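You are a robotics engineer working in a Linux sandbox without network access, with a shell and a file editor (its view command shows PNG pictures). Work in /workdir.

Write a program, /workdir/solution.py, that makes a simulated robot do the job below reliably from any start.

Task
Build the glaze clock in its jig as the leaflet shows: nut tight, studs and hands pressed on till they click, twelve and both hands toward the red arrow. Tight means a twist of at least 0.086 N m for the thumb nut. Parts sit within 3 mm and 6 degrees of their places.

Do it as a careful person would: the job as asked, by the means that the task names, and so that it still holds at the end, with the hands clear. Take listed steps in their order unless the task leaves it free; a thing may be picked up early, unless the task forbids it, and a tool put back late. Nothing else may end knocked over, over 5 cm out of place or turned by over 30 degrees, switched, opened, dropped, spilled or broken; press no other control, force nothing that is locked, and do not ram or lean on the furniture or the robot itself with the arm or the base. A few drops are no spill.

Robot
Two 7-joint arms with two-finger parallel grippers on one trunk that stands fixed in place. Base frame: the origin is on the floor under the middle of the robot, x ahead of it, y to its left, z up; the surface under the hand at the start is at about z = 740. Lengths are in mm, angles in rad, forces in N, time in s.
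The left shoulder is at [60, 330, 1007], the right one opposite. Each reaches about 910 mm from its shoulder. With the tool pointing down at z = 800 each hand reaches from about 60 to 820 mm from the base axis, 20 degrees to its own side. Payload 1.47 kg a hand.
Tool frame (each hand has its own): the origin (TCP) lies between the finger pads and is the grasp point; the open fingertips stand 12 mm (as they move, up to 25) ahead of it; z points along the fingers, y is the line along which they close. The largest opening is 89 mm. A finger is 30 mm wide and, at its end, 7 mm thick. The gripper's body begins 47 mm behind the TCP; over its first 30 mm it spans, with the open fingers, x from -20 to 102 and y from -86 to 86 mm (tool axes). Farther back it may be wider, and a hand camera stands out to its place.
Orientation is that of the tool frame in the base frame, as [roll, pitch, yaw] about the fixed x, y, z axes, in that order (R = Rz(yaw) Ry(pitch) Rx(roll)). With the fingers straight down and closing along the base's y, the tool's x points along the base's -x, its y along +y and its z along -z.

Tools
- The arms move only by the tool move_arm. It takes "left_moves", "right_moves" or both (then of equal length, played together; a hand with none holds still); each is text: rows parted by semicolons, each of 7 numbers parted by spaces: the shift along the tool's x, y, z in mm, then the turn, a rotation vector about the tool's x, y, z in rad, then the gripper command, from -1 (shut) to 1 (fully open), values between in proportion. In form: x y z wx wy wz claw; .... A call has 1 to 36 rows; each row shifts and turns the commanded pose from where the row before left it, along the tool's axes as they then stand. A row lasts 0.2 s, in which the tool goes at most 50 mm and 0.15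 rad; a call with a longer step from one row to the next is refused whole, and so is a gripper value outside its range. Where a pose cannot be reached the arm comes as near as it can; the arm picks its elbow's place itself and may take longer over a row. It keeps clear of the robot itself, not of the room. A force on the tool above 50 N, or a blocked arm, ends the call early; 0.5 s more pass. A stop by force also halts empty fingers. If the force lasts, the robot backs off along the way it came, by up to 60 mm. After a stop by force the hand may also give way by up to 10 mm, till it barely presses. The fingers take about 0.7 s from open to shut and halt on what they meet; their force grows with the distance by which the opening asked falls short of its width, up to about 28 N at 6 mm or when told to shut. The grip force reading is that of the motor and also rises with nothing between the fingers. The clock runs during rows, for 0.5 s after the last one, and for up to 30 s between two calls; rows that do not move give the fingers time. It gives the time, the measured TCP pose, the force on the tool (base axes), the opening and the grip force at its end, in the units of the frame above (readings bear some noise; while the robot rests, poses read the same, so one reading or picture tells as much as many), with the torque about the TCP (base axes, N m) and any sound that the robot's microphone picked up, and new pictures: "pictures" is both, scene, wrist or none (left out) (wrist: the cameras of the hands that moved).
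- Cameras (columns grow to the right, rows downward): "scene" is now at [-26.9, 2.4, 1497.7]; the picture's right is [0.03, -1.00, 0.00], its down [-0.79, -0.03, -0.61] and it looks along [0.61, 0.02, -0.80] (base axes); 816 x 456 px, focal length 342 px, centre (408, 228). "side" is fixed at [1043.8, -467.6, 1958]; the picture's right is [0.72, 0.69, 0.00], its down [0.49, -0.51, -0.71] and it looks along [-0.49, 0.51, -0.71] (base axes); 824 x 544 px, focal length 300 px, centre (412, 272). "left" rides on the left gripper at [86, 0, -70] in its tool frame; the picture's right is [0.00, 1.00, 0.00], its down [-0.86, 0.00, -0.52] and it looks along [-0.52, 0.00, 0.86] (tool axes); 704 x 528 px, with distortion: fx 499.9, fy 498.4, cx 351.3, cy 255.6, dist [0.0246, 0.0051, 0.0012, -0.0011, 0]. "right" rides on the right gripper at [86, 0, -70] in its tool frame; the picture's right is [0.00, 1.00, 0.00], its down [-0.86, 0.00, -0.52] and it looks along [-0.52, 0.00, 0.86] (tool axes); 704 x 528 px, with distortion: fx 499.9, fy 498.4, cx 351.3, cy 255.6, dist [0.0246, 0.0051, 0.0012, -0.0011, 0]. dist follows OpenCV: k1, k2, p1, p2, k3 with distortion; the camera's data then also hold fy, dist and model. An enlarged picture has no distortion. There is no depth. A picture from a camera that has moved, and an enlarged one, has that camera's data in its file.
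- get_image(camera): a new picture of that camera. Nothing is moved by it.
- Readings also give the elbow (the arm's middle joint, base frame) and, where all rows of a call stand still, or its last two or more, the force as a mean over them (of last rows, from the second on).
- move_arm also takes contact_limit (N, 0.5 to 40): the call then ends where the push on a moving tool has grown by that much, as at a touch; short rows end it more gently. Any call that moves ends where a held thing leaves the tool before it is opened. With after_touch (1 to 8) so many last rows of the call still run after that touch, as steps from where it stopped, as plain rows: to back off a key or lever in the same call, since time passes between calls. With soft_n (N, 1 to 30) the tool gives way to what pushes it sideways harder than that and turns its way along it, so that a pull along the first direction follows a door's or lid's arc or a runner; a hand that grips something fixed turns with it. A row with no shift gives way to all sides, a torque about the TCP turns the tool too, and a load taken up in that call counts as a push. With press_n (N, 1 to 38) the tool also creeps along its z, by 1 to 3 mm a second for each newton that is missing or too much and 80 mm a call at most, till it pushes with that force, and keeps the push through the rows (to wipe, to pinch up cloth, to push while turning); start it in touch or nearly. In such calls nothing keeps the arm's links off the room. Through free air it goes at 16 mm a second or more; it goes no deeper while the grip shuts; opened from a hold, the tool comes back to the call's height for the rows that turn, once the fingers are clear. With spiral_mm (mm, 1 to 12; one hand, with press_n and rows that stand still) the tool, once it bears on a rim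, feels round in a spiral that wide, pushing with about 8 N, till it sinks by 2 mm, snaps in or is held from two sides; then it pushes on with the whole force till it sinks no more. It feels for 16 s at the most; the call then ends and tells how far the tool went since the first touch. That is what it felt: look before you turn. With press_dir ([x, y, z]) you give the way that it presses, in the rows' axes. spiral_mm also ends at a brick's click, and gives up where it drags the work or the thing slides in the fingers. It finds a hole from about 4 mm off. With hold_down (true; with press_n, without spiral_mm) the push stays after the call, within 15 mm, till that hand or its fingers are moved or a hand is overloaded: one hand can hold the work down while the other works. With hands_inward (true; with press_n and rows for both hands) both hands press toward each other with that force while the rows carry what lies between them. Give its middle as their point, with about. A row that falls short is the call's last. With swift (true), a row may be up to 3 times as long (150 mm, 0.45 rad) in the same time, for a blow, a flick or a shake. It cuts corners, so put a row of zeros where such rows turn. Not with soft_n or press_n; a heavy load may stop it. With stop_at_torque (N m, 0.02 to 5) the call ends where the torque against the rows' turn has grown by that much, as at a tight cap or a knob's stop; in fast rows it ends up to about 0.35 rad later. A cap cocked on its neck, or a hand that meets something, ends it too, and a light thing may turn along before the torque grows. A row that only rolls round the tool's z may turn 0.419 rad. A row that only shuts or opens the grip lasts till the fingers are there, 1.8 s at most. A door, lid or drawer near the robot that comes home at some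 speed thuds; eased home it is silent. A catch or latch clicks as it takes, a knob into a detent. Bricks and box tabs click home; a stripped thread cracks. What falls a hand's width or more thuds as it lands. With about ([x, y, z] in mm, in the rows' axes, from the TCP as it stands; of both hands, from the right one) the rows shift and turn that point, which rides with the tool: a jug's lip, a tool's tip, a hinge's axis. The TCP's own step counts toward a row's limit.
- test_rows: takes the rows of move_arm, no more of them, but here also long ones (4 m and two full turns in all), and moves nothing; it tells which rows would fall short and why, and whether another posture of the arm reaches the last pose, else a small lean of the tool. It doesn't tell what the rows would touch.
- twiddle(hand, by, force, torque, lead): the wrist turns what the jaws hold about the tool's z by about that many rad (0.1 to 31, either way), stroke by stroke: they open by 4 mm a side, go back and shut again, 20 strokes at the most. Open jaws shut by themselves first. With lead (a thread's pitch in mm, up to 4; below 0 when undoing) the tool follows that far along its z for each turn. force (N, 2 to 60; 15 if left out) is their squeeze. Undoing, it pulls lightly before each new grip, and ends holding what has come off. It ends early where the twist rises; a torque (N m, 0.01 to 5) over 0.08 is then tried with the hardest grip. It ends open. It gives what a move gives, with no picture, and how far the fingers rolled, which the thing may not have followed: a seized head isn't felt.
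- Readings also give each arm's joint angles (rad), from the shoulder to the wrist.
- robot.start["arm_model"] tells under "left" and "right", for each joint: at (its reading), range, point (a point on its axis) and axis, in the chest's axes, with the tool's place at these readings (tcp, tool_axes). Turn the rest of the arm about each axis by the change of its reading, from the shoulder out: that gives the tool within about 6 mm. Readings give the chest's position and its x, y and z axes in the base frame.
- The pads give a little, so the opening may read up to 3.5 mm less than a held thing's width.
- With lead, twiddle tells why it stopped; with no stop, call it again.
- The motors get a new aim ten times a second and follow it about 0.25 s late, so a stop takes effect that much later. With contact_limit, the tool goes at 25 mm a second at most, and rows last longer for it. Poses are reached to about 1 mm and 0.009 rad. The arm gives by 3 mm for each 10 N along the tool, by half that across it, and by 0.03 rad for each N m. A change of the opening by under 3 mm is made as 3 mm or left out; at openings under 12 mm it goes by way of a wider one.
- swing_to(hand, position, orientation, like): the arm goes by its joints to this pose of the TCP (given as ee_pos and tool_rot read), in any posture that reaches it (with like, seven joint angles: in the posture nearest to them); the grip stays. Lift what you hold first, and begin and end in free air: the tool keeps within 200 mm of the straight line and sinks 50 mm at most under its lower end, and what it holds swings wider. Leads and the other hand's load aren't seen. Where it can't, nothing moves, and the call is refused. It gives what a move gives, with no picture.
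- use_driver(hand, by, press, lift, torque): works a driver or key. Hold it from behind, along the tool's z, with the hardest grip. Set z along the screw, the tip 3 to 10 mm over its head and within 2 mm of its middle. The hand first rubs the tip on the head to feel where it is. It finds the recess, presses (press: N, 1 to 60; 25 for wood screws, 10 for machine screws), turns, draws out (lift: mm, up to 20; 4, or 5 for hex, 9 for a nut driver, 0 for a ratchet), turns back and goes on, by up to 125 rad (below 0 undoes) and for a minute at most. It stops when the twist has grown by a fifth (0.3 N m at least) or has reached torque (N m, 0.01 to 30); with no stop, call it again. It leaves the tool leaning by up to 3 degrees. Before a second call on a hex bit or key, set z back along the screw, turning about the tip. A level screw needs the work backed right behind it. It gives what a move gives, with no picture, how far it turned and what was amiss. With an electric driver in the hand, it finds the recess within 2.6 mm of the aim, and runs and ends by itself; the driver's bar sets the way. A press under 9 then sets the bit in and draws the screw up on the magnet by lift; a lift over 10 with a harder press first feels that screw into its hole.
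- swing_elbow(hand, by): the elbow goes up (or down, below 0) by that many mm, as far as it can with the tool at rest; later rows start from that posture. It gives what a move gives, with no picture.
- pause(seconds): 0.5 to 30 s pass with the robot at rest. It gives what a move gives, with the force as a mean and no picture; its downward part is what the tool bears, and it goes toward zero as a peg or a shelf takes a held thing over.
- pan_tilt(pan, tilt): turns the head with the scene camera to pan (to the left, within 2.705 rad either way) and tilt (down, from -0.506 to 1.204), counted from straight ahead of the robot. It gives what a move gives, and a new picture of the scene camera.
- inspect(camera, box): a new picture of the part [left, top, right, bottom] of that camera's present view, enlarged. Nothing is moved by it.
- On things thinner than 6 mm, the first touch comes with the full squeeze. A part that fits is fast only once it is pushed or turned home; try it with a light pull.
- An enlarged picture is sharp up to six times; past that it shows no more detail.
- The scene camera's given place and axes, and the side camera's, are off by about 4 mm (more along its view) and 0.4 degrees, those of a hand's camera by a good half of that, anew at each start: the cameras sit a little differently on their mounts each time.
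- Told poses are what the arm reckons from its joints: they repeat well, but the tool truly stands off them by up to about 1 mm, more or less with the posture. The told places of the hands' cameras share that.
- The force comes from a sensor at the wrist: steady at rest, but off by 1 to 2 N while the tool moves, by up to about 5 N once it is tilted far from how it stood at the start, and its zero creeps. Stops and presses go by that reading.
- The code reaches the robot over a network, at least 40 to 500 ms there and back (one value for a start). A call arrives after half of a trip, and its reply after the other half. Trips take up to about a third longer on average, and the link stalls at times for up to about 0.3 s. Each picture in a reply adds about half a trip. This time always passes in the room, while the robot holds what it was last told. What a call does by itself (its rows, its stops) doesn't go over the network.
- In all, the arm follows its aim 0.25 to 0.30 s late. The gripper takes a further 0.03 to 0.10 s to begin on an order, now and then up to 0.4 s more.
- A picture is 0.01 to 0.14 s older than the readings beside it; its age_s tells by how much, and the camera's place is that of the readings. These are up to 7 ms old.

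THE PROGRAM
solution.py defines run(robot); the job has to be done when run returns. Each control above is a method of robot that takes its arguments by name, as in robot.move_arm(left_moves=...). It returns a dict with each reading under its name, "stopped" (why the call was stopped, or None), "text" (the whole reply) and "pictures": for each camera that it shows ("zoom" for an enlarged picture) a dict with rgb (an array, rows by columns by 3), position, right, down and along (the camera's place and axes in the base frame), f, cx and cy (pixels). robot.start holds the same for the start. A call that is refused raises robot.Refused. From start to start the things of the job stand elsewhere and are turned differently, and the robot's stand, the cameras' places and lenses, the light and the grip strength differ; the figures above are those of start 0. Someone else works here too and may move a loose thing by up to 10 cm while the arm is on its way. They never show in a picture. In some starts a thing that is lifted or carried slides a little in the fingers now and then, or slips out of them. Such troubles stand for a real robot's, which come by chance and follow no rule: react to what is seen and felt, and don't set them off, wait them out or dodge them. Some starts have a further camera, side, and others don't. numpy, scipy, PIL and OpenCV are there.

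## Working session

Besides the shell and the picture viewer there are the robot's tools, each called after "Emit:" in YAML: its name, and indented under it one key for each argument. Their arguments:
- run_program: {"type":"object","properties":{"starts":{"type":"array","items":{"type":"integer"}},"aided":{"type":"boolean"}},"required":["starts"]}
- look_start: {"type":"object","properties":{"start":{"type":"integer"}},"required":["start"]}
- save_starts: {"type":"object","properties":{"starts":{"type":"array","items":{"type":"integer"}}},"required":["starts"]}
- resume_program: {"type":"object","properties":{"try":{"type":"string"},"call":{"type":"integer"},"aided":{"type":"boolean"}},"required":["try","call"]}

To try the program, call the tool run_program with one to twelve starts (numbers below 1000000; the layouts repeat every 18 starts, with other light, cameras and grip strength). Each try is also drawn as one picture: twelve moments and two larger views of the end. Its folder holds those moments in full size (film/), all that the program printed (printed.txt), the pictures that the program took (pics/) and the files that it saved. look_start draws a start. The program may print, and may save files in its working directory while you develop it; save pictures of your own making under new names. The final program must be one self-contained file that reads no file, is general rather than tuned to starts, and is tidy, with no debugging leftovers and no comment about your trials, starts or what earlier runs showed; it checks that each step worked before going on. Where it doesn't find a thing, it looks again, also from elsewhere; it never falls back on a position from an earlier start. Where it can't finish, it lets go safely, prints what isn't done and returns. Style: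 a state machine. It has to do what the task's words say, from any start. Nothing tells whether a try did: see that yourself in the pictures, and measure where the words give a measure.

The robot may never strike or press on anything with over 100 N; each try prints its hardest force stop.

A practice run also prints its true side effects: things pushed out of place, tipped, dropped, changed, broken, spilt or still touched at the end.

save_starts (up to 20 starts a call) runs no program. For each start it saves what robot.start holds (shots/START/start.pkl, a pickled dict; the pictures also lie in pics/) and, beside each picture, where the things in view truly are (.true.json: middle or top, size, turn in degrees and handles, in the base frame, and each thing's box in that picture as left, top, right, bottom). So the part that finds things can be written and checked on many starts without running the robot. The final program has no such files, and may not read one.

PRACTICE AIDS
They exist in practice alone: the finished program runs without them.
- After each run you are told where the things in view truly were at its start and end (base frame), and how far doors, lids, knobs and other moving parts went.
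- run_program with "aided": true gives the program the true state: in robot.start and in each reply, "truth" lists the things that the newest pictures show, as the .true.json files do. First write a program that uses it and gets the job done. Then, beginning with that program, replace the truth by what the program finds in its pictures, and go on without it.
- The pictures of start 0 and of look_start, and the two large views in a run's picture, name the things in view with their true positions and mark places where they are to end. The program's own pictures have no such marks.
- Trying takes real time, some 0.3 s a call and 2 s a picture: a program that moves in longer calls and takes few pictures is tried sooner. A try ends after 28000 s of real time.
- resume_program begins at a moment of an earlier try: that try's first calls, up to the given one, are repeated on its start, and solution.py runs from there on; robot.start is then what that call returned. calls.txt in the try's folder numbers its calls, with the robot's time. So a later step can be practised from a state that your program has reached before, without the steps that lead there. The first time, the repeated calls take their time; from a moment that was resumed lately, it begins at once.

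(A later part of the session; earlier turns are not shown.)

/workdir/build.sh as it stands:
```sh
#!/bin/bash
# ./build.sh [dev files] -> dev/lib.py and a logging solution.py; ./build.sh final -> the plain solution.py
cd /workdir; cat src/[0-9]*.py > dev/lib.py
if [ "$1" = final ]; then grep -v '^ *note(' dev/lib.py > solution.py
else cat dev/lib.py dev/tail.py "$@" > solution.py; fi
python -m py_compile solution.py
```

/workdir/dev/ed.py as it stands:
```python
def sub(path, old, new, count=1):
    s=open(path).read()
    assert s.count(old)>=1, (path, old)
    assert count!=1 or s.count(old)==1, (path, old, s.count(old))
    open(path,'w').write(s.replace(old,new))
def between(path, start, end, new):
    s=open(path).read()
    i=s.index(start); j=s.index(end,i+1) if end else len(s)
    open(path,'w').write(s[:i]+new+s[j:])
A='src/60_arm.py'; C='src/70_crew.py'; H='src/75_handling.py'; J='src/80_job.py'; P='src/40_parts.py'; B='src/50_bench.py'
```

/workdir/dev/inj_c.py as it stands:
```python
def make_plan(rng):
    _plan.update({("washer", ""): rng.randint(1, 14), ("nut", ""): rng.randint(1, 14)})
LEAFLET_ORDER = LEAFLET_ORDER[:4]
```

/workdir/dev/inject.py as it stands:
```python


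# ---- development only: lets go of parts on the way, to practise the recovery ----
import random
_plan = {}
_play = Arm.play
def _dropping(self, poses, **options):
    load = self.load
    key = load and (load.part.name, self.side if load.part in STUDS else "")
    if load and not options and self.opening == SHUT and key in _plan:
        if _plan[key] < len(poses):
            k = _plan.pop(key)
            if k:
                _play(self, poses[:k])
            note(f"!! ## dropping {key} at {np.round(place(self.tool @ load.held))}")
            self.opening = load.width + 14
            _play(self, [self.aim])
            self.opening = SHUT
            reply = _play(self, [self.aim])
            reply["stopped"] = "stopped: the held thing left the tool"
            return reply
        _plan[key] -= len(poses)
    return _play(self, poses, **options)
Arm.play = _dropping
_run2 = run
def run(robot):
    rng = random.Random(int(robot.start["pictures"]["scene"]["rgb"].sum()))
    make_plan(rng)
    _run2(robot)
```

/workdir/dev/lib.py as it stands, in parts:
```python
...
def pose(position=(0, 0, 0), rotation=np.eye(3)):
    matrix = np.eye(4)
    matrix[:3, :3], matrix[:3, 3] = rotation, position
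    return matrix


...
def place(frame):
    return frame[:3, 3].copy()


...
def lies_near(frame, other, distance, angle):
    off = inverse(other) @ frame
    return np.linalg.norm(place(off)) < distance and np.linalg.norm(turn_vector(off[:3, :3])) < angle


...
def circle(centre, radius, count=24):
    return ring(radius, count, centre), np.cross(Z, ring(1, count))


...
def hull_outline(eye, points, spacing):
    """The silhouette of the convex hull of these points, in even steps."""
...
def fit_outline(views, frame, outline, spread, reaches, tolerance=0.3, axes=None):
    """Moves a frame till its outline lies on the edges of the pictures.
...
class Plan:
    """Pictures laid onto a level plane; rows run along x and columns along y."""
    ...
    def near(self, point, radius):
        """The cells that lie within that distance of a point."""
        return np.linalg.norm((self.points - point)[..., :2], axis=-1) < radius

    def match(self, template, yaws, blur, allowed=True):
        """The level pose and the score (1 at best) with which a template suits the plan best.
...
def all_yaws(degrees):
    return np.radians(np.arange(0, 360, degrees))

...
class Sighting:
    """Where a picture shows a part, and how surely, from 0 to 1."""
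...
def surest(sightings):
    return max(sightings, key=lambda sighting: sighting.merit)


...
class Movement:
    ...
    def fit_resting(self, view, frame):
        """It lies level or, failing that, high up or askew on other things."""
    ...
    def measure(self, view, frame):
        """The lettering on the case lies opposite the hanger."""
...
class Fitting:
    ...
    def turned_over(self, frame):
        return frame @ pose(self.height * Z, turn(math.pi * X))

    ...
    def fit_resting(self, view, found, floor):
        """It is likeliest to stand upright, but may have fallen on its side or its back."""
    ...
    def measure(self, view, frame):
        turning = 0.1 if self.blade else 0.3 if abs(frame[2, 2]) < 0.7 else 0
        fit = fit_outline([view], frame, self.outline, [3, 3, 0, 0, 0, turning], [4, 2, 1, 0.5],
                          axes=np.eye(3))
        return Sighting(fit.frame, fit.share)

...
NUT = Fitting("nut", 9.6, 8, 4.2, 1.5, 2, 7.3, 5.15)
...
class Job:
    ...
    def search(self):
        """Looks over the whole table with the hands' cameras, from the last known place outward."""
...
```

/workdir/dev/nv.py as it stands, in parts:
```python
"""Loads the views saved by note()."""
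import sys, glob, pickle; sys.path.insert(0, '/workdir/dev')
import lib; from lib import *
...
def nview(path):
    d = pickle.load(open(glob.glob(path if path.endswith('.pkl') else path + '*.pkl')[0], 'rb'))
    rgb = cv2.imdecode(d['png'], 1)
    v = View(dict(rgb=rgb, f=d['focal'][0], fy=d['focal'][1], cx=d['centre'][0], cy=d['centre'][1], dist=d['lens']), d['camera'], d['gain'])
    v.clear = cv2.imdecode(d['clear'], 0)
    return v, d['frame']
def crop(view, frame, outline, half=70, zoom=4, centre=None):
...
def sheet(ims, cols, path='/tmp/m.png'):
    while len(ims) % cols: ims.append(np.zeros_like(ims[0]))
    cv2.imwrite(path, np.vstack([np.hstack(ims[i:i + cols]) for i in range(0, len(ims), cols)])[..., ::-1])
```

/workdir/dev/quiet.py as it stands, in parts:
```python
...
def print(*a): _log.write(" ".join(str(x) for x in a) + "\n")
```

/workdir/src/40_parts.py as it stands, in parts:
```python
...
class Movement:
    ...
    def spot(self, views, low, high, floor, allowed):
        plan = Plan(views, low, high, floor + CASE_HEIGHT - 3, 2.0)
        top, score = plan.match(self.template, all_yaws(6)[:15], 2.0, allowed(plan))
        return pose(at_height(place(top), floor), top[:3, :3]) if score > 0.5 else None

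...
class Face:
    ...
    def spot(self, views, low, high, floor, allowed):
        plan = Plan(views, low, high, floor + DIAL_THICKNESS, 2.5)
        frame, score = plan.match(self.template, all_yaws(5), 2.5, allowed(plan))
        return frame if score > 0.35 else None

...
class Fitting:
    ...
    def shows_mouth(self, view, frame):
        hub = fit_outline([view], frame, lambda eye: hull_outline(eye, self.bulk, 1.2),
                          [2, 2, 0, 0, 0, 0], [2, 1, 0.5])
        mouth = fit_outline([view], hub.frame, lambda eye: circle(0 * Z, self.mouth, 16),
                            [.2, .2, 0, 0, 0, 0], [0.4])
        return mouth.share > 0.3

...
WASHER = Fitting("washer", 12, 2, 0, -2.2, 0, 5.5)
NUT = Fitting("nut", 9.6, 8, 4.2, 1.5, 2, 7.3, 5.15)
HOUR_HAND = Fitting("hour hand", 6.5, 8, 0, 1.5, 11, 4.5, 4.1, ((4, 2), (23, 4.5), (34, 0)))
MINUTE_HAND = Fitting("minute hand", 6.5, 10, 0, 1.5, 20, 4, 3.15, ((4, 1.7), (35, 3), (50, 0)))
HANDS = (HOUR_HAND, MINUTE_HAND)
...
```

View /tmp/m.png

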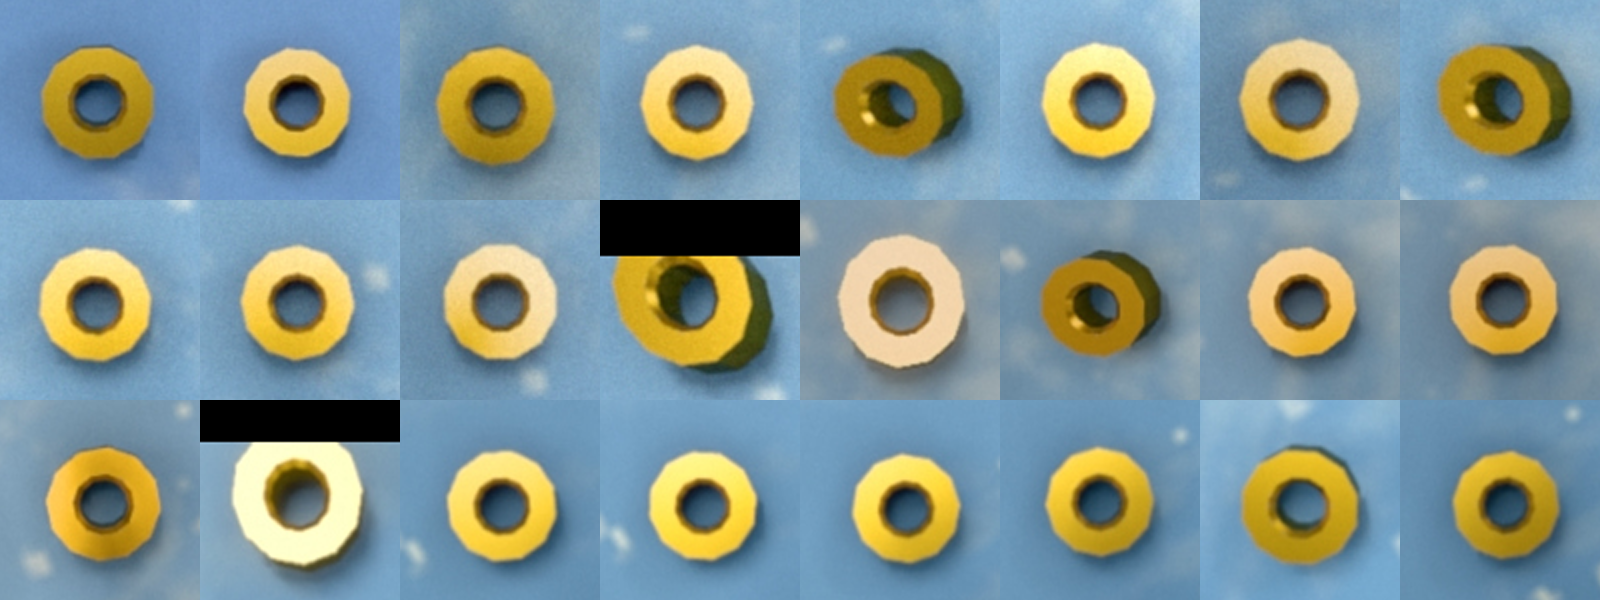

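```bash
cd /workdir && cat > /tmp/t8.py <<'E'
import sys,glob,re,time; sys.path.insert(0,'/workdir/dev')
from nv import *
import dataclasses
sets={'back':[], 'foot':[], 'post':[], 'seated':[], 'held':[], 'side':[]}
for f in sorted(glob.glob('/workdir/runs/033_*/n*located_nut.pkl')):
    v,fr=nview(f)
    if fr[2,3]<750: sets['back' if fr[2,2]<-.7 else 'foot' if fr[2,2]>.7 else 'side'].append((v,fr))
for k,p in (('post','take_nut'),('seated','check_nut'),('held','held_nut')):
    for f in sorted(glob.glob(f'/workdir/runs/031_*/n*{p}.pkl'))[:14]: sets[k].append(nview(f))
for r in (9.3,9.45,9.6,9.75,9.9,10.05,10.2):
    N=dataclasses.replace(NUT,radius=r)
    print(r,' '.join(f"{k} {np.round(np.percentile([N.measure(v,fr).merit for v,fr in s],[10,50]),2)}" for k,s in sets.items()))
E
python /tmp/t8.py
```

```text
9.3 back [0.39 0.45] foot [0.42 0.52] post [0.32 0.39] seated [0.48 0.54] held [0.55 0.62] side [0.64 0.84]
9.45 back [0.45 0.58] foot [0.66 0.82] post [0.49 0.58] seated [0.52 0.58] held [0.71 0.79] side [0.75 0.87]
9.6 back [0.55 0.79] foot [0.87 0.97] post [0.65 0.85] seated [0.64 0.68] held [0.77 0.88] side [0.74 0.95]
9.75 back [0.92 1.  ] foot [0.87 0.91] post [0.93 0.97] seated [0.7  0.75] held [0.8  0.88] side [0.86 1.  ]
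9.9 back [0.76 0.99] foot [0.76 0.81] post [0.92 0.96] seated [0.64 0.68] held [0.71 0.81] side [0.76 0.96]
10.05 back [0.52 0.83] foot [0.56 0.66] post [0.73 0.79] seated [0.52 0.57] held [0.58 0.62] side [0.7  0.85]
10.2 back [0.44 0.54] foot [0.31 0.45] post [0.41 0.53] seated [0.4  0.49] held [0.37 0.52] side [0.6 0.8]
```

```bash
cd /workdir && sed -i 's/NUT = Fitting("nut", 9.6,/NUT = Fitting("nut", 9.75,/' src/40_parts.py && ./build.sh && python /tmp/t6.py | head -8 && cat > /tmp/t9.py <<'E'
import sys,glob,re,time; sys.path.insert(0,'/workdir/dev')
from nv import *
import dataclasses
for part in (HOUR_HAND,MINUTE_HAND):
  n=part.name.replace(' ','_')
  sets={}
  for k,p in (('post','take_'),('seated','check_'),('held','held_')):
    sets[k]=[nview(f) for f in sorted(glob.glob(f'/workdir/runs/031_*/n*{p}{n}.pkl'))[:12]]
  sets['fallen']=[x for x in (nview(f) for f in sorted(glob.glob(f'/workdir/runs/030_*/n*take_{n}.pkl'))) if x[1][2,2]<.7][:20]
  for r in (6.2,6.35,6.5,6.65,6.8):
    N=dataclasses.replace(part,radius=r)
    print(n,r,' '.join(f"{k} {np.round(np.percentile([N.measure(v,fr).merit for v,fr in s],[10,50]),2)}" for k,s in sets.items()))
E
python /tmp/t9.py
```

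```text
_start19 n048_located_nut 180 0 (array([-0.,  1.,  0.]), 0.76) 0.0
_start20 n013_located_nut 180 0 (array([ -26., -107.,    0.]), 0.4772727272727273) 0.1
_start21 n013_located_nut 180 0 (array([-3.,  0.,  0.]), 0.6226415094339622) 0.0
55 3
030_start81/n045_located_minute_hand.pkl 0.0 0.49 (array([ 27., -54.,  -6.]), np.float64(1.0), 0.47)
030_start81/n048_located_minute_hand.pkl 0.0 0.76 (array([-89., -75.,   0.]), np.float64(0.0), 0.27)
030_start81/n056_located_minute_hand.pkl 1.0 0.67 (array([-0.,  0., 10.]), np.float64(-1.0), 0.75)
030_start82/n028_located_hour_hand.pkl 0.0 0.49 (array([3., 7., 0.]), np.float64(0.0), 0.46)
hour_hand 6.2 post [0.65 0.66] seated [0.69 0.71] held [0.79 0.81] fallen [0.5  0.55]
hour_hand 6.35 post [0.71 0.73] seated [0.68 0.76] held [0.8  0.83] fallen [0.58 0.61]
hour_hand 6.5 post [0.77 0.8 ] seated [0.86 0.92] held [0.88 0.92] fallen [0.62 0.82]
hour_hand 6.65 post [0.9  0.97] seated [0.94 0.95] held [0.96 0.98] fallen [0.67 0.83]
hour_hand 6.8 post [0.88 0.92] seated [0.93 0.94] held [0.94 0.98] fallen [0.68 0.84]
minute_hand 6.2 post [0.76 0.78] seated [0.61 0.66] held [0.63 0.68] fallen [0.3 0.5]
minute_hand 6.35 post [0.8  0.83] seated [0.65 0.7 ] held [0.67 0.7 ] fallen [0.38 0.55]
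minute_hand 6.5 post [0.94 0.95] seated [0.62 0.72] held [0.73 0.76] fallen [0.39 0.59]
minute_hand 6.65 post [0.91 0.94] seated [0.57 0.7 ] held [0.73 0.75] fallen [0.45 0.69]
minute_hand 6.8 post [0.81 0.91] seated [0.56 0.66] held [0.68 0.7 ] fallen [0.45 0.7 ]
```

```bash
cd /workdir && sed -i 's/Fitting("hour hand", 6.5,/Fitting("hour hand", 6.65,/; s/Fitting("minute hand", 6.5,/Fitting("minute hand", 6.6,/' src/40_parts.py && ./build.sh && cat > /tmp/t10.py <<'E'
import sys,glob,re,time; sys.path.insert(0,'/workdir/dev')
from nv import *
ims=[]; ok=0
for d in sorted(glob.glob('/workdir/runs/030_*')):
  for f in sorted(glob.glob(d+'/n*located_*hand.pkl')):
    v,fr=nview(f); part=HOUR_HAND if 'hour' in f else MINUTE_HAND
    if fr[2,3]>755: continue
    c=place(fr); new=part.spot([v],c[:2]-100,c[:2]+100,740.,lambda plan: True)
    same=new is not None and lies_near(new,fr,2,0.15)
    ok+=same
    if not same:
        ims.append(crop(v,fr,part.outline,100,1)); ims.append(crop(v,new,part.outline,100,1,centre=c) if new is not None else ims[-1]*0)
        print(f[18:],np.round(fr[2,2],1),round(part.measure(v,fr).merit,2),None if new is None else (np.round(new[2,2],1),round(part.measure(v,new).merit,2)))
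print(ok); sheet(ims,8)
E
python /tmp/t10.py
```

```text
start81/n045_located_minute_hand.pkl 0.0 0.46 (np.float64(1.0), 0.5)
start81/n047_located_minute_hand.pkl 0.0 0.69 (np.float64(0.0), 0.5)
start81/n048_located_minute_hand.pkl 0.0 0.79 (np.float64(1.0), 0.49)
start82/n050_located_minute_hand.pkl 0.0 0.67 (np.float64(0.0), 0.7)
start82/n088_located_minute_hand.pkl 0.0 0.65 (np.float64(0.0), 0.63)
start82/n090_located_minute_hand.pkl 1.0 0.78 (np.float64(-1.0), 0.83)
start83/n038_located_hour_hand.pkl -1.0 0.62 (np.float64(0.0), 0.68)
start85/n013_located_hour_hand.pkl 0.0 0.8 (np.float64(0.0), 0.35)
64
```

View /tmp/m.png

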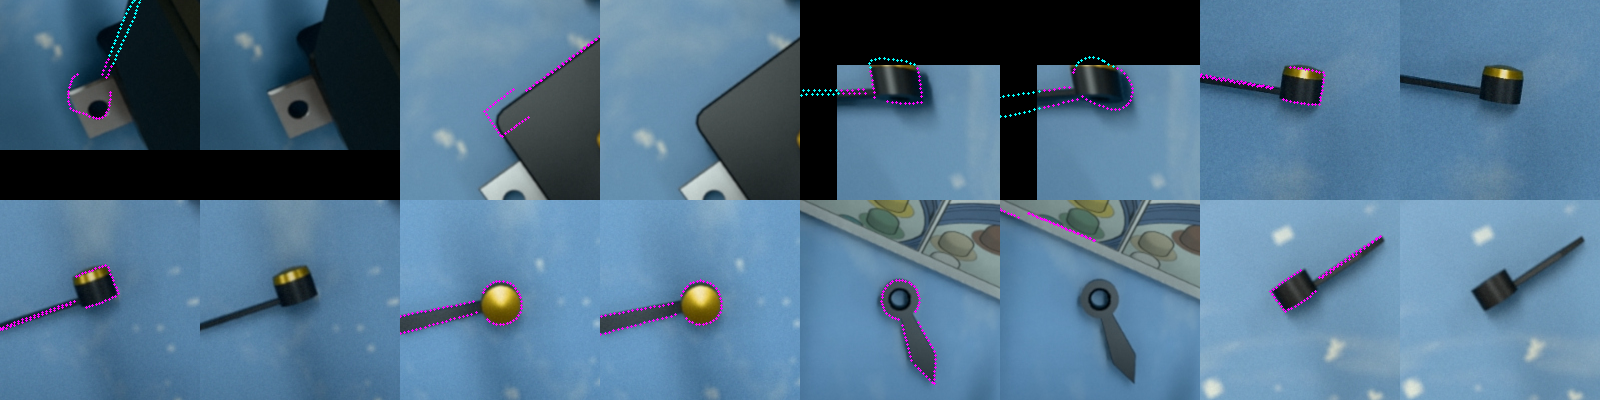

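```bash
cd /workdir && python - <<'E'
import sys; sys.path.insert(0,'dev')
from ed import *
between(P,'    def spot(self, views, low, high, floor, allowed):\n        """Of the few','    def fit_resting(self, view, found','''    def spot(self, views, low, high, floor, allowed):
        """Of the few spots that suit its colour, the best by colour and outline together."""
        plan = Plan(views, low, high, floor + max(self.height, self.radius) / 2, 1.5)
        untried, best = allowed(plan), Sighting()
        for _ in range(5):
            found, score = plan.match(self.template, all_yaws(6), 1.2, untried)
            if score < 0.45 or best.merit > 0.8:
                break
            seen = self.fit_resting(views[0], found, floor)
            best = surest([best, Sighting(seen.frame, (score + seen.merit) / 2)])
            untried = untried & ~plan.near(place(found), 8)
        return best.frame

''')
E
./build.sh && python /tmp/t10.py && cat > /tmp/t11.py <<'E'
import sys,glob,re,time; sys.path.insert(0,'/workdir/dev')
from nv import *
def mouth(self,view,frame):
    if frame[2,2]>0: frame=self.turned_over(frame)
    hub = fit_outline([view], frame, lambda eye: hull_outline(eye, self.bulk, 1.2), [2, 2, 0, 0, 0, 0], [2, 1, 0.5])
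    return fit_outline([view], hub.frame, lambda eye: circle(0 * Z, self.mouth, 16), [.2, .2, 0, 0, 0, 0], [0.4]).share
r={}
for d in sorted(glob.glob('/workdir/runs/033_*')):
    L=open(d+'/log.txt').read().split('\n'); name=None
    for l in L:
        if re.match(r'n\d+_located_nut',l): name=l.split()[0]
        m=re.search(r'## take nut .*truth \[(.*)\] tilt (\d+)',l)
        if m and m[2] in ('0','180'):
            c=np.array([float(x) for x in m[1].split(',')])
            v,_=nview(d+'/'+name+'.pkl')
            r.setdefault('nut'+m[2],[]).append(round(mouth(NUT,v,pose(c-4*Z)),2))
for f in sorted(glob.glob('/workdir/runs/030_*/n*located_*hand.pkl')):
    v,fr=nview(f); part=HOUR_HAND if 'hour' in f else MINUTE_HAND
    if abs(fr[2,2])>.7: r.setdefault(part.name+str(round(fr[2,2])),[]).append(round(mouth(part,v,fr),2))
for k in sorted(r): print(k,' '.join(map(str,sorted(r[k]))))
E
python /tmp/t11.py; python /tmp/t5.py | head -12
```

```text
start81/n045_located_minute_hand.pkl 0.0 0.46 (np.float64(1.0), 0.5)
start81/n047_located_minute_hand.pkl 0.0 0.69 (np.float64(0.0), 0.5)
start81/n048_located_minute_hand.pkl 0.0 0.79 (np.float64(1.0), 0.36)
start82/n050_located_minute_hand.pkl 0.0 0.67 (np.float64(0.0), 0.7)
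start82/n090_located_minute_hand.pkl 1.0 0.78 (np.float64(-1.0), 0.83)
start85/n013_located_hour_hand.pkl 0.0 0.8 (np.float64(1.0), 0.33)
66
hour hand-1 0.62 1.0 1.0 1.0 1.0 1.0 1.0 1.0 1.0 1.0 1.0 1.0 1.0 1.0 1.0 1.0 1.0 1.0 1.0 1.0 1.0 1.0
hour hand1 0.0 0.0 0.0 0.0 0.0 0.0 0.0 0.0 0.0 0.0 0.0 0.0 0.0 0.0 0.0 0.0 0.0 0.0 0.0 0.0 0.0 0.0 0.0 0.0 0.0 0.0 0.0 0.0 0.0 0.0 0.06
minute hand-1 0.94 0.94
minute hand1 0.12 0.12 0.12 0.12 0.12 0.12 0.12 0.19 0.19 0.19 0.19 0.25 0.25 0.25 0.25 0.31
nut0 0.0 0.0 0.0 0.0 0.0 0.0 0.0 0.0 0.0 0.0 0.0 0.0 0.0 0.0 0.0 0.0 0.0 0.0 0.0 0.0 0.0 0.0 0.0 0.0 0.0 0.0 0.0 0.0 0.0 0.0 0.0
nut180 0.31 0.5 0.62 0.69 0.75 0.81 0.81 0.81 0.88 0.88 0.94 1.0 1.0 1.0 1.0 1.0 1.0 1.0 1.0 1.0 1.0 1.0 1.0 1.0
034_start25/n020_not_seen_washer.pkl (array([479.,  -9., 786.]), np.float64(0.0), 0.89)
034_start30/n023_not_seen_washer.pkl (array([589., -64., 752.]), np.float64(0.0), 1.0)
034_start30/n024_search_washer.pkl (array([573., -56., 752.]), np.float64(0.0), 0.5)
034_start30/n025_search_washer.pkl (array([589., -65., 752.]), np.float64(0.0), 0.91)
034_start30/n026_search_washer.pkl (array([565., -52., 741.]), np.float64(1.0), 0.41)
034_start30/n028_search_washer.pkl (array([589., -66., 752.]), np.float64(0.0), 0.98)
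034_start30/n033_search_washer.pkl (array([588., -64., 752.]), np.float64(0.0), 1.0)
034_start30/n034_search_washer.pkl (array([589., -64., 752.]), np.float64(0.0), 1.0)
034_start25/n021_search_washer.pkl (array([483.,  -9., 786.]), np.float64(0.0), 0.5)
034_start25/n022_search_washer.pkl (array([479., -10., 786.]), np.float64(0.0), 0.91)
034_start25/n023_search_washer.pkl (array([479.,  -9., 786.]), np.float64(0.0), 0.89)
034_start25/n030_search_washer.pkl (array([478.,  -9., 786.]), np.float64(0.0), 0.93)
```

```bash
cd /workdir && sed -i 's/return mouth.share > 0.3$/return mouth.share > 0.45/' src/40_parts.py && ./build.sh dev/inject.py dev/inj_c.py
```

```text
(no output)
```

Emit:
run_program:
  starts: [22,25,26,27,30,31,32,33]

```text
start 22: the program ran to its end; ended at 799 s after 361 calls; force stops 0; side effects: none; picture: runs/035_start22/film.png
truly, at the start (base frame, mm): clock movement middle [503.0, 33.0, 765.0], turned 4.0 degrees; clock face middle [591.0, 429.0, 750.0], turned -152.0 degrees; brass washer middle [561.0, -94.0, 759.0], turned -90.0 degrees; thumb nut middle [561.0, -140.0, 762.0], turned -90.0 degrees; hour stud middle [445.0, -109.0, 748.0], turned -112.0 degrees; hour stud middle [672.0, -340.0, 748.0], turned 45.0 degrees; hour stud middle [606.0, -278.0, 748.0], turned 110.0 degrees; hour stud middle [794.0, 45.0, 748.0], turned -123.0 degrees; hour stud middle [494.0, -59.0, 748.0], turned -63.0 degrees; hour stud middle [664.0, -87.0, 750.0], turned 163.0 degrees; hour stud middle [625.0, -3.0, 748.0], turned 58.0 degrees; hour stud middle [768.0, -54.0, 748.0], turned -152.0 degrees; hour stud middle [602.0, 227.0, 748.0], turned 162.0 degrees; hour stud middle [785.0, -172.0, 748.0], turned -155.0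 degrees; hour stud middle [818.0, -217.0, 748.0], turned 91.0 degrees; hour stud middle [708.0, -2.0, 748.0], turned 11.0 degrees
truly, at the end (base frame, mm): clock movement middle [674.0, 100.0, 777.0], turned -88.0 degrees; clock face middle [665.0, 99.0, 778.0], turned -90.0 degrees; brass washer middle [665.0, 100.0, 775.0], turned 112.0 degrees; thumb nut middle [665.0, 100.0, 780.0], turned -91.0 degrees; hour stud middle [445.0, -109.0, 748.0], turned -112.0 degrees; hour stud middle [672.0, -340.0, 748.0], turned 45.0 degrees; hour stud middle [606.0, -278.0, 748.0], turned 110.0 degrees; hour stud middle [494.0, -59.0, 748.0], turned -63.0 degrees; hour stud middle [664.0, -87.0, 750.0], turned 163.0 degrees; hour stud middle [502.0, 7.0, 748.0], turned 57.0 degrees; hour stud middle [768.0, -54.0, 748.0], turned -152.0 degrees; hour stud middle [602.0, 227.0, 748.0], turned 162.0 degrees; hour stud middle [785.0, -172.0, 748.0], turned -155.0 degrees; hour stud middle [818.0, -217.0, 748.0], turned 91.0 degrees; hour stud middle [501.0, 81.0, 748.0], turned 45.0 degrees; hour hand middle [574.0, -187.0, 762.0], turned -90.0 degrees
The clock is built.

start 25: the program ran to its end; ended at 298 s after 192 calls; force stops 0; side effects: none; picture: runs/035_start25/film.png
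truly, at the start (base frame, mm): clock movement middle [419.0, 205.0, 765.0], turned -30.0 degrees; clock face middle [569.0, 314.0, 750.0], turned -2.0 degrees; brass washer middle [398.0, -156.0, 759.0], turned -90.0 degrees; thumb nut middle [398.0, -202.0, 762.0], turned -90.0 degrees; hour stud middle [366.0, 9.0, 748.0], turned 10.0 degrees; hour stud middle [592.0, -35.0, 750.0], turned 97.0 degrees; hour stud middle [353.0, -320.0, 748.0], turned 20.0 degrees; hour stud middle [462.0, -55.0, 748.0], turned -137.0 degrees; hour stud middle [383.0, 119.0, 748.0], turned 171.0 degrees; hour stud middle [348.0, -93.0, 748.0], turned -71.0 degrees; hour stud middle [646.0, -364.0, 748.0], turned -36.0 degrees; hour stud middle [649.0, -59.0, 748.0], turned -6.0 degrees; hour stud middle [311.0, 143.0, 748.0], turned 97.0 degrees; hour stud middle [349.0, -216.0, 748.0], turned 41.0 degrees; hour stud middle [421.0, -35.0, 749.0], turned -115.0 degrees; hour stud middle [410.0, -120.0, 748.0], turned 140.0 degrees
truly, at the end (base frame, mm): clock movement middle [523.0, 49.0, 777.0], turned -90.0 degrees; clock face middle [514.0, 48.0, 778.0], turned -90.0 degrees; brass washer middle [481.0, -12.0, 775.0], turned -90.0 degrees; thumb nut middle [398.0, -202.0, 762.0], turned -90.0 degrees; hour stud middle [366.0, 9.0, 748.0], turned 10.0 degrees; hour stud middle [458.0, 193.0, 748.0], turned 119.0 degrees; hour stud middle [353.0, -320.0, 748.0], turned 20.0 degrees; hour stud middle [395.0, 191.0, 748.0], turned -117.0 degrees; hour stud middle [383.0, 119.0, 748.0], turned 171.0 degrees; hour stud middle [348.0, -93.0, 748.0], turned -71.0 degrees; hour stud middle [646.0, -364.0, 748.0], turned -36.0 degrees; hour stud middle [649.0, -59.0, 748.0],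 turned -6.0 degrees; hour stud middle [311.0, 143.0, 748.0], turned 97.0 degrees; hour stud middle [349.0, -216.0, 748.0], turned 41.0 degrees; hour stud middle [351.0, 248.0, 748.0], turned -143.0 degrees; hour stud middle [410.0, -120.0, 748.0], turned 140.0 degrees
Not fitted: washer, nut; the washer is hemmed in.

start 26: the program ran to its end; ended at 547 s after 282 calls; force stops 0; side effects: none; picture: runs/035_start26/film.png
truly, at the start (base frame, mm): clock movement middle [498.0, 242.0, 765.0], turned -23.0 degrees; clock face middle [668.0, 399.0, 750.0], turned -155.0 degrees; brass washer middle [541.0, -61.0, 759.0], turned -88.0 degrees; thumb nut middle [543.0, -107.0, 762.0], turned -88.0 degrees; hour stud middle [585.0, -21.0, 748.0], turned 146.0 degrees; hour stud middle [496.0, -46.0, 748.0], turned -2.0 degrees; hour stud middle [447.0, -122.0, 748.0], turned 89.0 degrees; hour stud middle [521.0, -352.0, 748.0], turned 133.0 degrees; hour stud middle [508.0, 38.0, 748.0], turned 8.0 degrees; hour stud middle [796.0, 107.0, 748.0], turned 146.0 degrees; hour stud middle [783.0, -127.0, 748.0], turned -107.0 degrees; hour stud middle [717.0, -327.0, 748.0], turned -35.0 degrees; hour stud middle [624.0, -140.0, 750.0], turned 157.0 degrees; hour stud middle [811.0, -276.0, 748.0], turned 143.0 degrees; hour stud middle [777.0, -250.0, 748.0], turned -45.0 degrees; hour stud middle [617.0, -62.0, 748.0], turned 111.0 degrees
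truly, at the end (base frame, mm): clock movement middle [674.0, 99.0, 777.0], turned -91.0 degrees; clock face middle [665.0, 100.0, 778.0], turned -84.0 degrees; brass washer middle [633.0, 42.0, 775.0], turned -58.0 degrees; thumb nut middle [543.0, -107.0, 762.0], turned -88.0 degrees; hour stud middle [585.0, -21.0, 748.0], turned 146.0 degrees; hour stud middle [496.0, -46.0, 748.0], turned -2.0 degrees; hour stud middle [447.0, -122.0, 748.0], turned 89.0 degrees; hour stud middle [521.0, -352.0, 748.0], turned 133.0 degrees; hour stud middle [508.0, 38.0, 748.0], turned 8.0 degrees; hour stud middle [498.0, 117.0, 748.0], turned 157.0 degrees; hour stud middle [783.0, -127.0, 748.0], turned -107.0 degrees; hour stud middle [717.0, -327.0, 748.0], turned -35.0 degrees; hour stud middle [624.0, -140.0, 750.0], turned 157.0 degrees; hour stud middle [811.0, -276.0, 748.0], turned 143.0 degrees; hour stud middle [777.0, -250.0, 748.0], turned -45.0 degrees; hour stud middle [617.0, -62.0, 748.0], turned 111.0 degrees
Not fitted: washer, nut; the washer is hemmed in.

start 27: the program ran to its end; ended at 558 s after 266 calls; force stops 0; side effects: none; picture: runs/035_start27/film.png
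truly, at the start (base frame, mm): clock movement middle [410.0, 145.0, 765.0], turned 11.0 degrees; clock face middle [512.0, 356.0, 750.0], turned 131.0 degrees; brass washer middle [469.0, -135.0, 759.0], turned -93.0 degrees; thumb nut middle [467.0, -181.0, 762.0], turned -93.0 degrees; hour stud middle [394.0, -3.0, 748.0], turned 177.0 degrees; hour stud middle [696.0, 155.0, 748.0], turned 110.0 degrees; hour stud middle [384.0, -232.0, 748.0], turned 78.0 degrees; hour stud middle [375.0, -134.0, 748.0], turned -49.0 degrees; hour stud middle [591.0, -45.0, 748.0], turned 168.0 degrees; hour stud middle [484.0, -328.0, 748.0], turned -16.0 degrees; hour stud middle [393.0, -54.0, 748.0], turned -60.0 degrees; hour stud middle [397.0, -359.0, 748.0], turned -101.0 degrees; hour stud middle [597.0, -383.0, 748.0], turned 26.0 degrees; hour stud middle [713.0, -197.0, 748.0], turned -56.0 degrees; hour stud middle [665.0, -48.0, 748.0], turned -123.0 degrees; hour stud middle [466.0, -39.0, 748.0], turned 15.0 degrees
truly, at the end (base frame, mm): clock movement middle [574.0, 50.0, 777.0], turned -89.0 degrees; clock face middle [565.0, 50.0, 778.0], turned -90.0 degrees; brass washer middle [565.0, 50.0, 775.0], turned -54.0 degrees; thumb nut middle [565.0, 50.0, 780.0], turned -38.0 degrees; hour stud middle [394.0, -3.0, 748.0], turned 177.0 degrees; hour stud middle [696.0, 155.0, 748.0], turned 110.0 degrees; hour stud middle [384.0, -232.0, 748.0], turned 78.0 degrees; hour stud middle [375.0, -134.0, 748.0], turned -49.0 degrees; hour stud middle [398.0, 73.0, 748.0], turned -151.0 degrees; hour stud middle [484.0, -328.0, 748.0], turned -16.0 degrees; hour stud middle [393.0, -54.0, 748.0], turned -60.0 degrees; hour stud middle [397.0, -359.0, 748.0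], turned -101.0 degrees; hour stud middle [597.0, -383.0, 748.0], turned 26.0 degrees; hour stud middle [713.0, -197.0, 748.0], turned -56.0 degrees; hour stud middle [665.0, -48.0, 748.0], turned -123.0 degrees; hour stud middle [466.0, -39.0, 748.0], turned 15.0 degrees
The clock is built.

start 30: the program ran to its end; ended at 859 s after 418 calls; force stops 0; side effects: none; picture: runs/035_start30/film.png
truly, at the start (base frame, mm): clock movement middle [508.0, 25.0, 765.0], turned -153.0 degrees; clock face middle [629.0, 391.0, 750.0], turned 20.0 degrees; brass washer middle [526.0, -156.0, 759.0], turned -84.0 degrees; thumb nut middle [531.0, -202.0, 762.0], turned -84.0 degrees; hour stud middle [684.0, -67.0, 748.0], turned -10.0 degrees; hour stud middle [447.0, -207.0, 748.0], turned -62.0 degrees; hour stud middle [562.0, -53.0, 748.0], turned 13.0 degrees; hour stud middle [594.0, -98.0, 748.0], turned -19.0 degrees; hour stud middle [695.0, 148.0, 748.0], turned -19.0 degrees; hour stud middle [689.0, -381.0, 748.0], turned -17.0 degrees; hour stud middle [560.0, -109.0, 750.0], turned -76.0 degrees; hour stud middle [806.0, -213.0, 748.0], turned 35.0 degrees; hour stud middle [578.0, 226.0, 748.0], turned 5.0 degrees; hour stud middle [651.0, -71.0, 748.0], turned 4.0 degrees; hour stud middle [783.0, 58.0, 748.0], turned 13.0 degrees; hour stud middle [794.0, -35.0, 748.0], turned -98.0 degrees
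truly, at the end (base frame, mm): clock movement middle [674.0, 50.0, 777.0], turned -88.0 degrees; clock face middle [665.0, 50.0, 778.0], turned -90.0 degrees; brass washer middle [665.0, 49.0, 775.0], turned -127.0 degrees; thumb nut middle [665.0, 50.0, 780.0], turned -104.0 degrees; hour stud middle [501.0, -64.0, 748.0], turned -9.0 degrees; hour stud middle [447.0, -207.0, 748.0], turned -62.0 degrees; hour stud middle [562.0, -53.0, 748.0], turned 13.0 degrees; hour stud middle [638.0, -99.0, 748.0], turned 6.0 degrees; hour stud middle [504.0, 149.0, 748.0], turned 20.0 degrees; hour stud middle [689.0, -381.0, 748.0], turned -17.0 degrees; hour stud middle [541.0, -106.0, 748.0], turned -109.0 degrees; hour stud middle [806.0, -213.0, 748.0], turned 35.0 degrees; hour stud middle [578.0, 226.0, 748.0], turned 5.0 degrees; hour stud middle [499.0, 19.0, 748.0], turned 4.0 degrees; hour stud middle [502.0, 79.0, 748.0], turned 173.0 degrees; hour stud middle [794.0, -35.0, 748.0], turned -98.0 degrees
All parts are on, but not pointing to the arrow: hour hand, minute hand.

start 31: the program ran to its end; ended at 332 s after 228 calls; force stops 0; side effects: none; picture: runs/035_start31/film.png
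truly, at the start (base frame, mm): clock movement middle [416.0, 33.0, 765.0], turned -95.0 degrees; clock face middle [509.0, 330.0, 750.0], turned -6.0 degrees; brass washer middle [475.0, -76.0, 759.0], turned -90.0 degrees; thumb nut middle [475.0, -122.0, 762.0], turned -90.0 degrees; hour stud middle [685.0, -134.0, 748.0], turned 156.0 degrees; hour stud middle [415.0, -58.0, 748.0], turned -157.0 degrees; hour stud middle [496.0, -305.0, 748.0], turned 55.0 degrees; hour stud middle [407.0, 85.0, 748.0], turned 121.0 degrees; hour stud middle [529.0, -351.0, 748.0], turned -167.0 degrees; hour stud middle [617.0, -321.0, 748.0], turned -23.0 degrees; hour stud middle [476.0, 3.0, 748.0], turned -116.0 degrees; hour stud middle [578.0, -356.0, 748.0], turned 95.0 degrees; hour stud middle [684.0, 104.0, 750.0], turned 125.0 degrees; hour stud middle [402.0, -69.0, 748.0], turned -164.0 degrees; hour stud middle [387.0, -41.0, 750.0], turned -9.0 degrees; hour stud middle [686.0, 2.0, 748.0], turned 79.0 degrees
truly, at the end (base frame, mm): clock movement middle [574.0, 99.0, 777.0], turned -90.0 degrees; clock face middle [565.0, 99.0, 778.0], turned -90.0 degrees; brass washer middle [565.0, 99.0, 783.0], turned -75.0 degrees; thumb nut middle [475.0, -122.0, 762.0], turned -90.0 degrees; hour stud middle [685.0, -134.0, 748.0], turned 156.0 degrees; hour stud middle [415.0, -58.0, 748.0], turned -157.0 degrees; hour stud middle [496.0, -305.0, 748.0], turned 55.0 degrees; hour stud middle [407.0, 85.0, 748.0], turned 121.0 degrees; hour stud middle [529.0, -351.0, 748.0], turned -167.0 degrees; hour stud middle [617.0, -321.0, 748.0], turned -23.0 degrees; hour stud middle [476.0, 3.0, 748.0], turned -116.0 degrees; hour stud middle [578.0, -356.0, 748.0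], turned 95.0 degrees; hour stud middle [403.0, 215.0, 751.0], turned 119.0 degrees; hour stud middle [402.0, -69.0, 748.0], turned -164.0 degrees; hour stud middle [387.0, -41.0, 750.0], turned -9.0 degrees; hour stud middle [686.0, 2.0, 748.0], turned 79.0 degrees
Not fitted: washer, nut; the washer does not show from near.

start 32: the program ran to its end; ended at 367 s after 140 calls; force stops 0; side effects: none; picture: runs/035_start32/film.png
truly, at the start (base frame, mm): clock movement middle [452.0, 277.0, 765.0], turned 172.0 degrees; clock face middle [664.0, 502.0, 750.0], turned -179.0 degrees; brass washer middle [525.0, 24.0, 759.0], turned -90.0 degrees; thumb nut middle [525.0, -22.0, 762.0], turned -90.0 degrees; hour stud middle [752.0, 230.0, 748.0], turned 136.0 degrees; hour stud middle [502.0, 281.0, 748.0], turned -90.0 degrees; hour stud middle [460.0, -158.0, 748.0], turned 42.0 degrees; hour stud middle [537.0, 61.0, 748.0], turned -34.0 degrees; hour stud middle [638.0, -222.0, 751.0], turned 87.0 degrees; hour stud middle [761.0, -78.0, 748.0], turned 66.0 degrees; hour stud middle [644.0, -191.0, 748.0], turned -84.0 degrees; hour stud middle [773.0, -121.0, 749.0], turned -36.0 degrees; hour stud middle [455.0, 167.0, 748.0], turned 81.0 degrees; hour stud middle [404.0, 18.0, 748.0], turned 7.0 degrees; hour stud middle [773.0, 45.0, 748.0], turned 75.0 degrees; hour stud middle [704.0, -167.0, 748.0], turned 118.0 degrees
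truly, at the end (base frame, mm): clock movement middle [624.0, 200.0, 777.0], turned -88.0 degrees; clock face middle [616.0, 199.0, 778.0], turned -92.0 degrees; brass washer middle [615.0, 200.0, 775.0], turned -116.0 degrees; thumb nut middle [615.0, 200.0, 780.0], turned -30.0 degrees; hour stud middle [752.0, 230.0, 748.0], turned 136.0 degrees; hour stud middle [502.0, 281.0, 748.0], turned -90.0 degrees; hour stud middle [460.0, -158.0, 748.0], turned 42.0 degrees; hour stud middle [537.0, 61.0, 748.0], turned -34.0 degrees; hour stud middle [638.0, -222.0, 751.0], turned 87.0 degrees; hour stud middle [761.0, -78.0, 748.0], turned 66.0 degrees; hour stud middle [644.0, -191.0, 748.0], turned -84.0 degrees; hour stud middle [773.0, -121.0, 749.0], turned -36.0 degrees; hour stud middle [455.0, 167.0, 748.0], turned 81.0 degrees; hour stud middle [404.0, 18.0, 748.0], turned 7.0 degrees; hour stud middle [773.0, 45.0, 748.0], turned 75.0 degrees; hour stud middle [704.0, -167.0, 748.0], turned 118.0 degrees
The clock is built.

start 33: the program ran to its end; ended at 562 s after 309 calls; force stops 0; side effects: none; picture: runs/035_start33/film.png
truly, at the start (base frame, mm): clock movement middle [509.0, 153.0, 765.0], turned 96.0 degrees; clock face middle [572.0, 396.0, 750.0], turned -174.0 degrees; brass washer middle [512.0, -114.0, 759.0], turned -85.0 degrees; thumb nut middle [517.0, -160.0, 762.0], turned -85.0 degrees; hour stud middle [756.0, -282.0, 748.0], turned 128.0 degrees; hour stud middle [489.0, 62.0, 748.0], turned -100.0 degrees; hour stud middle [444.0, -79.0, 748.0], turned 9.0 degrees; hour stud middle [533.0, -310.0, 748.0], turned 43.0 degrees; hour stud middle [447.0, -269.0, 748.0], turned -173.0 degrees;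 hour stud middle [409.0, -184.0, 748.0], turned 131.0 degrees; hour stud middle [642.0, -397.0, 748.0], turned -26.0 degrees; hour stud middle [605.0, -35.0, 748.0], turned -54.0 degrees; hour stud middle [639.0, 142.0, 748.0], turned -133.0 degrees; hour stud middle [652.0, -70.0, 748.0], turned -115.0 degrees; hour stud middle [763.0, -194.0, 748.0], turned -97.0 degrees; hour stud middle [718.0, -79.0, 748.0], turned 151.0 degrees
truly, at the end (base frame, mm): clock movement middle [625.0, 50.0, 777.0], turned -90.0 degrees; clock face middle [617.0, 51.0, 778.0], turned -91.0 degrees; brass washer middle [604.0, -17.0, 775.0], turned -52.0 degrees; thumb nut middle [517.0, -160.0, 762.0], turned -85.0 degrees; hour stud middle [756.0, -282.0, 748.0], turned 128.0 degrees; hour stud middle [454.0, 68.0, 748.0], turned -105.0 degrees; hour stud middle [444.0, -79.0, 748.0], turned 9.0 degrees; hour stud middle [533.0, -310.0, 748.0], turned 43.0 degrees; hour stud middle [447.0, -269.0, 748.0], turned -173.0 degrees; hour stud middle [409.0, -184.0, 748.0], turned 131.0 degrees; hour stud middle [642.0, -397.0, 748.0], turned -26.0 degrees; hour stud middle [446.0, -12.0, 748.0], turned -74.0 degrees; hour stud middle [475.0, 185.0, 748.0], turned -129.0 degrees; hour stud middle [588.0, -353.0, 748.0], turned -180.0 degrees; hour stud middle [763.0, -194.0, 748.0], turned -97.0 degrees; hour stud middle [718.0, -79.0, 748.0], turned 151.0 degrees
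Not fitted: washer, nut; the washer is hemmed in.
```

```bash
cd /workdir; python dev/sum.py 035 7 | cut -c1-150 | grep -v "RECOVER.*left the tool"; grep -n "" runs/035_start31/log.txt | grep -v "saw " | awk '/== SET_ON washer/{c++} c>=2' | cut -c1-150 | head -40
```

```text
035_start22 t=799.1 shifts=2 rubs=2 faceyaw=[0.004]..[0.004] hands=['[0.004, -0.008, -0.008]']
  L153 t161.7 SET_ON face: the face has turned too far in the fingers
  L164 t175.6 SET_ON face: the left arm fell short of its goal
  L226 t244.7 SET_ON washer: ## dropping ('washer', '') at [589. -42. 815.]
  L229 t247.5 SET_ON washer: the left arm was stopped: the held thing left the tool
  L277 t314.3 TAKE_FITTING washer: the fingers missed the washer
035_start25 t=297.9 shifts=3 rubs=1 faceyaw=[]..[] hands=[]
  L213 t197.0 SET_ON washer: ## dropping ('washer', '') at [475. -21. 815.]
  L216 t199.2 SET_ON washer: the right arm was stopped: the held thing left the tool
  L228 t201.3 NUDGE washer: the washer is hemmed in
  L241 t208.8 TAKE_FITTING washer: the washer is no longer where it was
  L248 t213.6 SEARCH washer
  L271 t237.8 TAKE_FITTING washer: the washer is no longer where it was
  L281 t250.3 SEARCH washer
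035_start26 t=546.4 shifts=1 rubs=0 faceyaw=[]..[] hands=[]
  L152 t164.7 SET_ON washer: ## dropping ('washer', '') at [620.  39. 815.]
  L155 t167.7 SET_ON washer: the left arm was stopped: the held thing left the tool
  L189 t205.7 SEARCH washer
  L202 t216.0 TAKE_FITTING washer: the washer is no longer where it was
  L219 t234.4 TAKE_FITTING washer: the washer is no longer where it was
  L270 t314.7 TAKE_FITTING washer: the fingers missed the washer
  L282 t328.1 SEARCH washer
035_start27 t=557.7 shifts=1 rubs=1 faceyaw=[0.008]..[-0.007] hands=['[-0.007, -0.049, -0.049]']
  L158 t149.1 SET_ON washer: ## dropping ('washer', '') at [557.  33. 815.]
  L161 t151.2 SET_ON washer: the right arm was stopped: the held thing left the tool
  L205 t202.7 TAKE_FITTING washer: the fingers missed the washer
  L246 t246.2 TAKE_FITTING washer: the fingers missed the washer
  L317 t311.1 SET_ON nut: ## dropping ('nut', '') at [ 482. -145.  798.]
  L320 t313.4 SET_ON nut: the right arm was stopped: the held thing left the tool
  L336 t327.7 TAKE_FITTING nut: the nut is no longer where it was
035_start30 t=858.6 shifts=4 rubs=5 faceyaw=[0.001]..[-0.004] hands=['[-0.004, 0.115, 0.115]']
  L241 t237.2 SET_ON washer: ## dropping ('washer', '') at [591. -63. 816.]
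  L244 t239.4 SET_ON washer: the left arm was stopped: the held thing left the tool
  L301 t299.1 TAKE_FITTING washer: w 1 (right hand): the held thing left the tool; the commanded pose is now the measured one
  L357 t347.4 SET_ON nut: ## dropping ('nut', '') at [ 576. -119.  802.]
  L360 t349.7 SET_ON nut: the left arm was stopped: the held thing left the tool
  L401 t386.1 TAKE_FITTING nut: the fingers met something beside the nut
  L434 t411.1 TAKE_FITTING nut: no hand can get at the nut
035_start31 t=332.2 shifts=1 rubs=0 faceyaw=[]..[] hands=[]
  L155 t131.8 SET_ON washer: ## dropping ('washer', '') at [565.  99. 815.]
  L158 t134.0 SET_ON washer: the right arm was stopped: the held thing left the tool
  L203 t188.6 TAKE_FITTING washer: the fingers missed the washer
  L213 t202.3 SEARCH washer
  L223 t207.7 NUDGE washer: the washer is hemmed in
  L232 t210.5 TAKE_FITTING washer: no hand can get at the washer
  L240 t216.2 SEARCH washer
035_start32 t=367.1 shifts=0 rubs=2 faceyaw=[0.001]..[-0.032] hands=['[-0.032, 0.001, 0.001]']
  L130 t108.1 SET_ON washer: ## dropping ('washer', '') at [525.  25. 814.]
  L133 t110.4 SET_ON washer: the left arm was stopped: the held thing left the tool
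  L190 t157.3 SET_ON nut: ## dropping ('nut', '') at [533.  -3. 798.]
  L193 t159.7 SET_ON nut: the left arm was stopped: the held thing left the tool
035_start33 t=561.7 shifts=4 rubs=0 faceyaw=[]..[] hands=[]
  L233 t262.3 SET_ON washer: ## dropping ('washer', '') at [586.   0. 815.]
  L236 t265.0 SET_ON washer: the right arm was stopped: the held thing left the tool
  L251 t279.0 NUDGE washer: the washer is hemmed in
  L279 t317.5 TAKE_FITTING washer: w 1 (right hand): the held thing left the tool; the commanded pose is now the measured one
  L288 t331.3 TAKE_FITTING washer: w 1 (right hand): the held thing left the tool; the commanded pose is now the measured one
  L293 t337.7 TAKE_FITTING washer: the fingers missed the washer
  L304 t342.0 NUDGE washer: the washer is hemmed in
```

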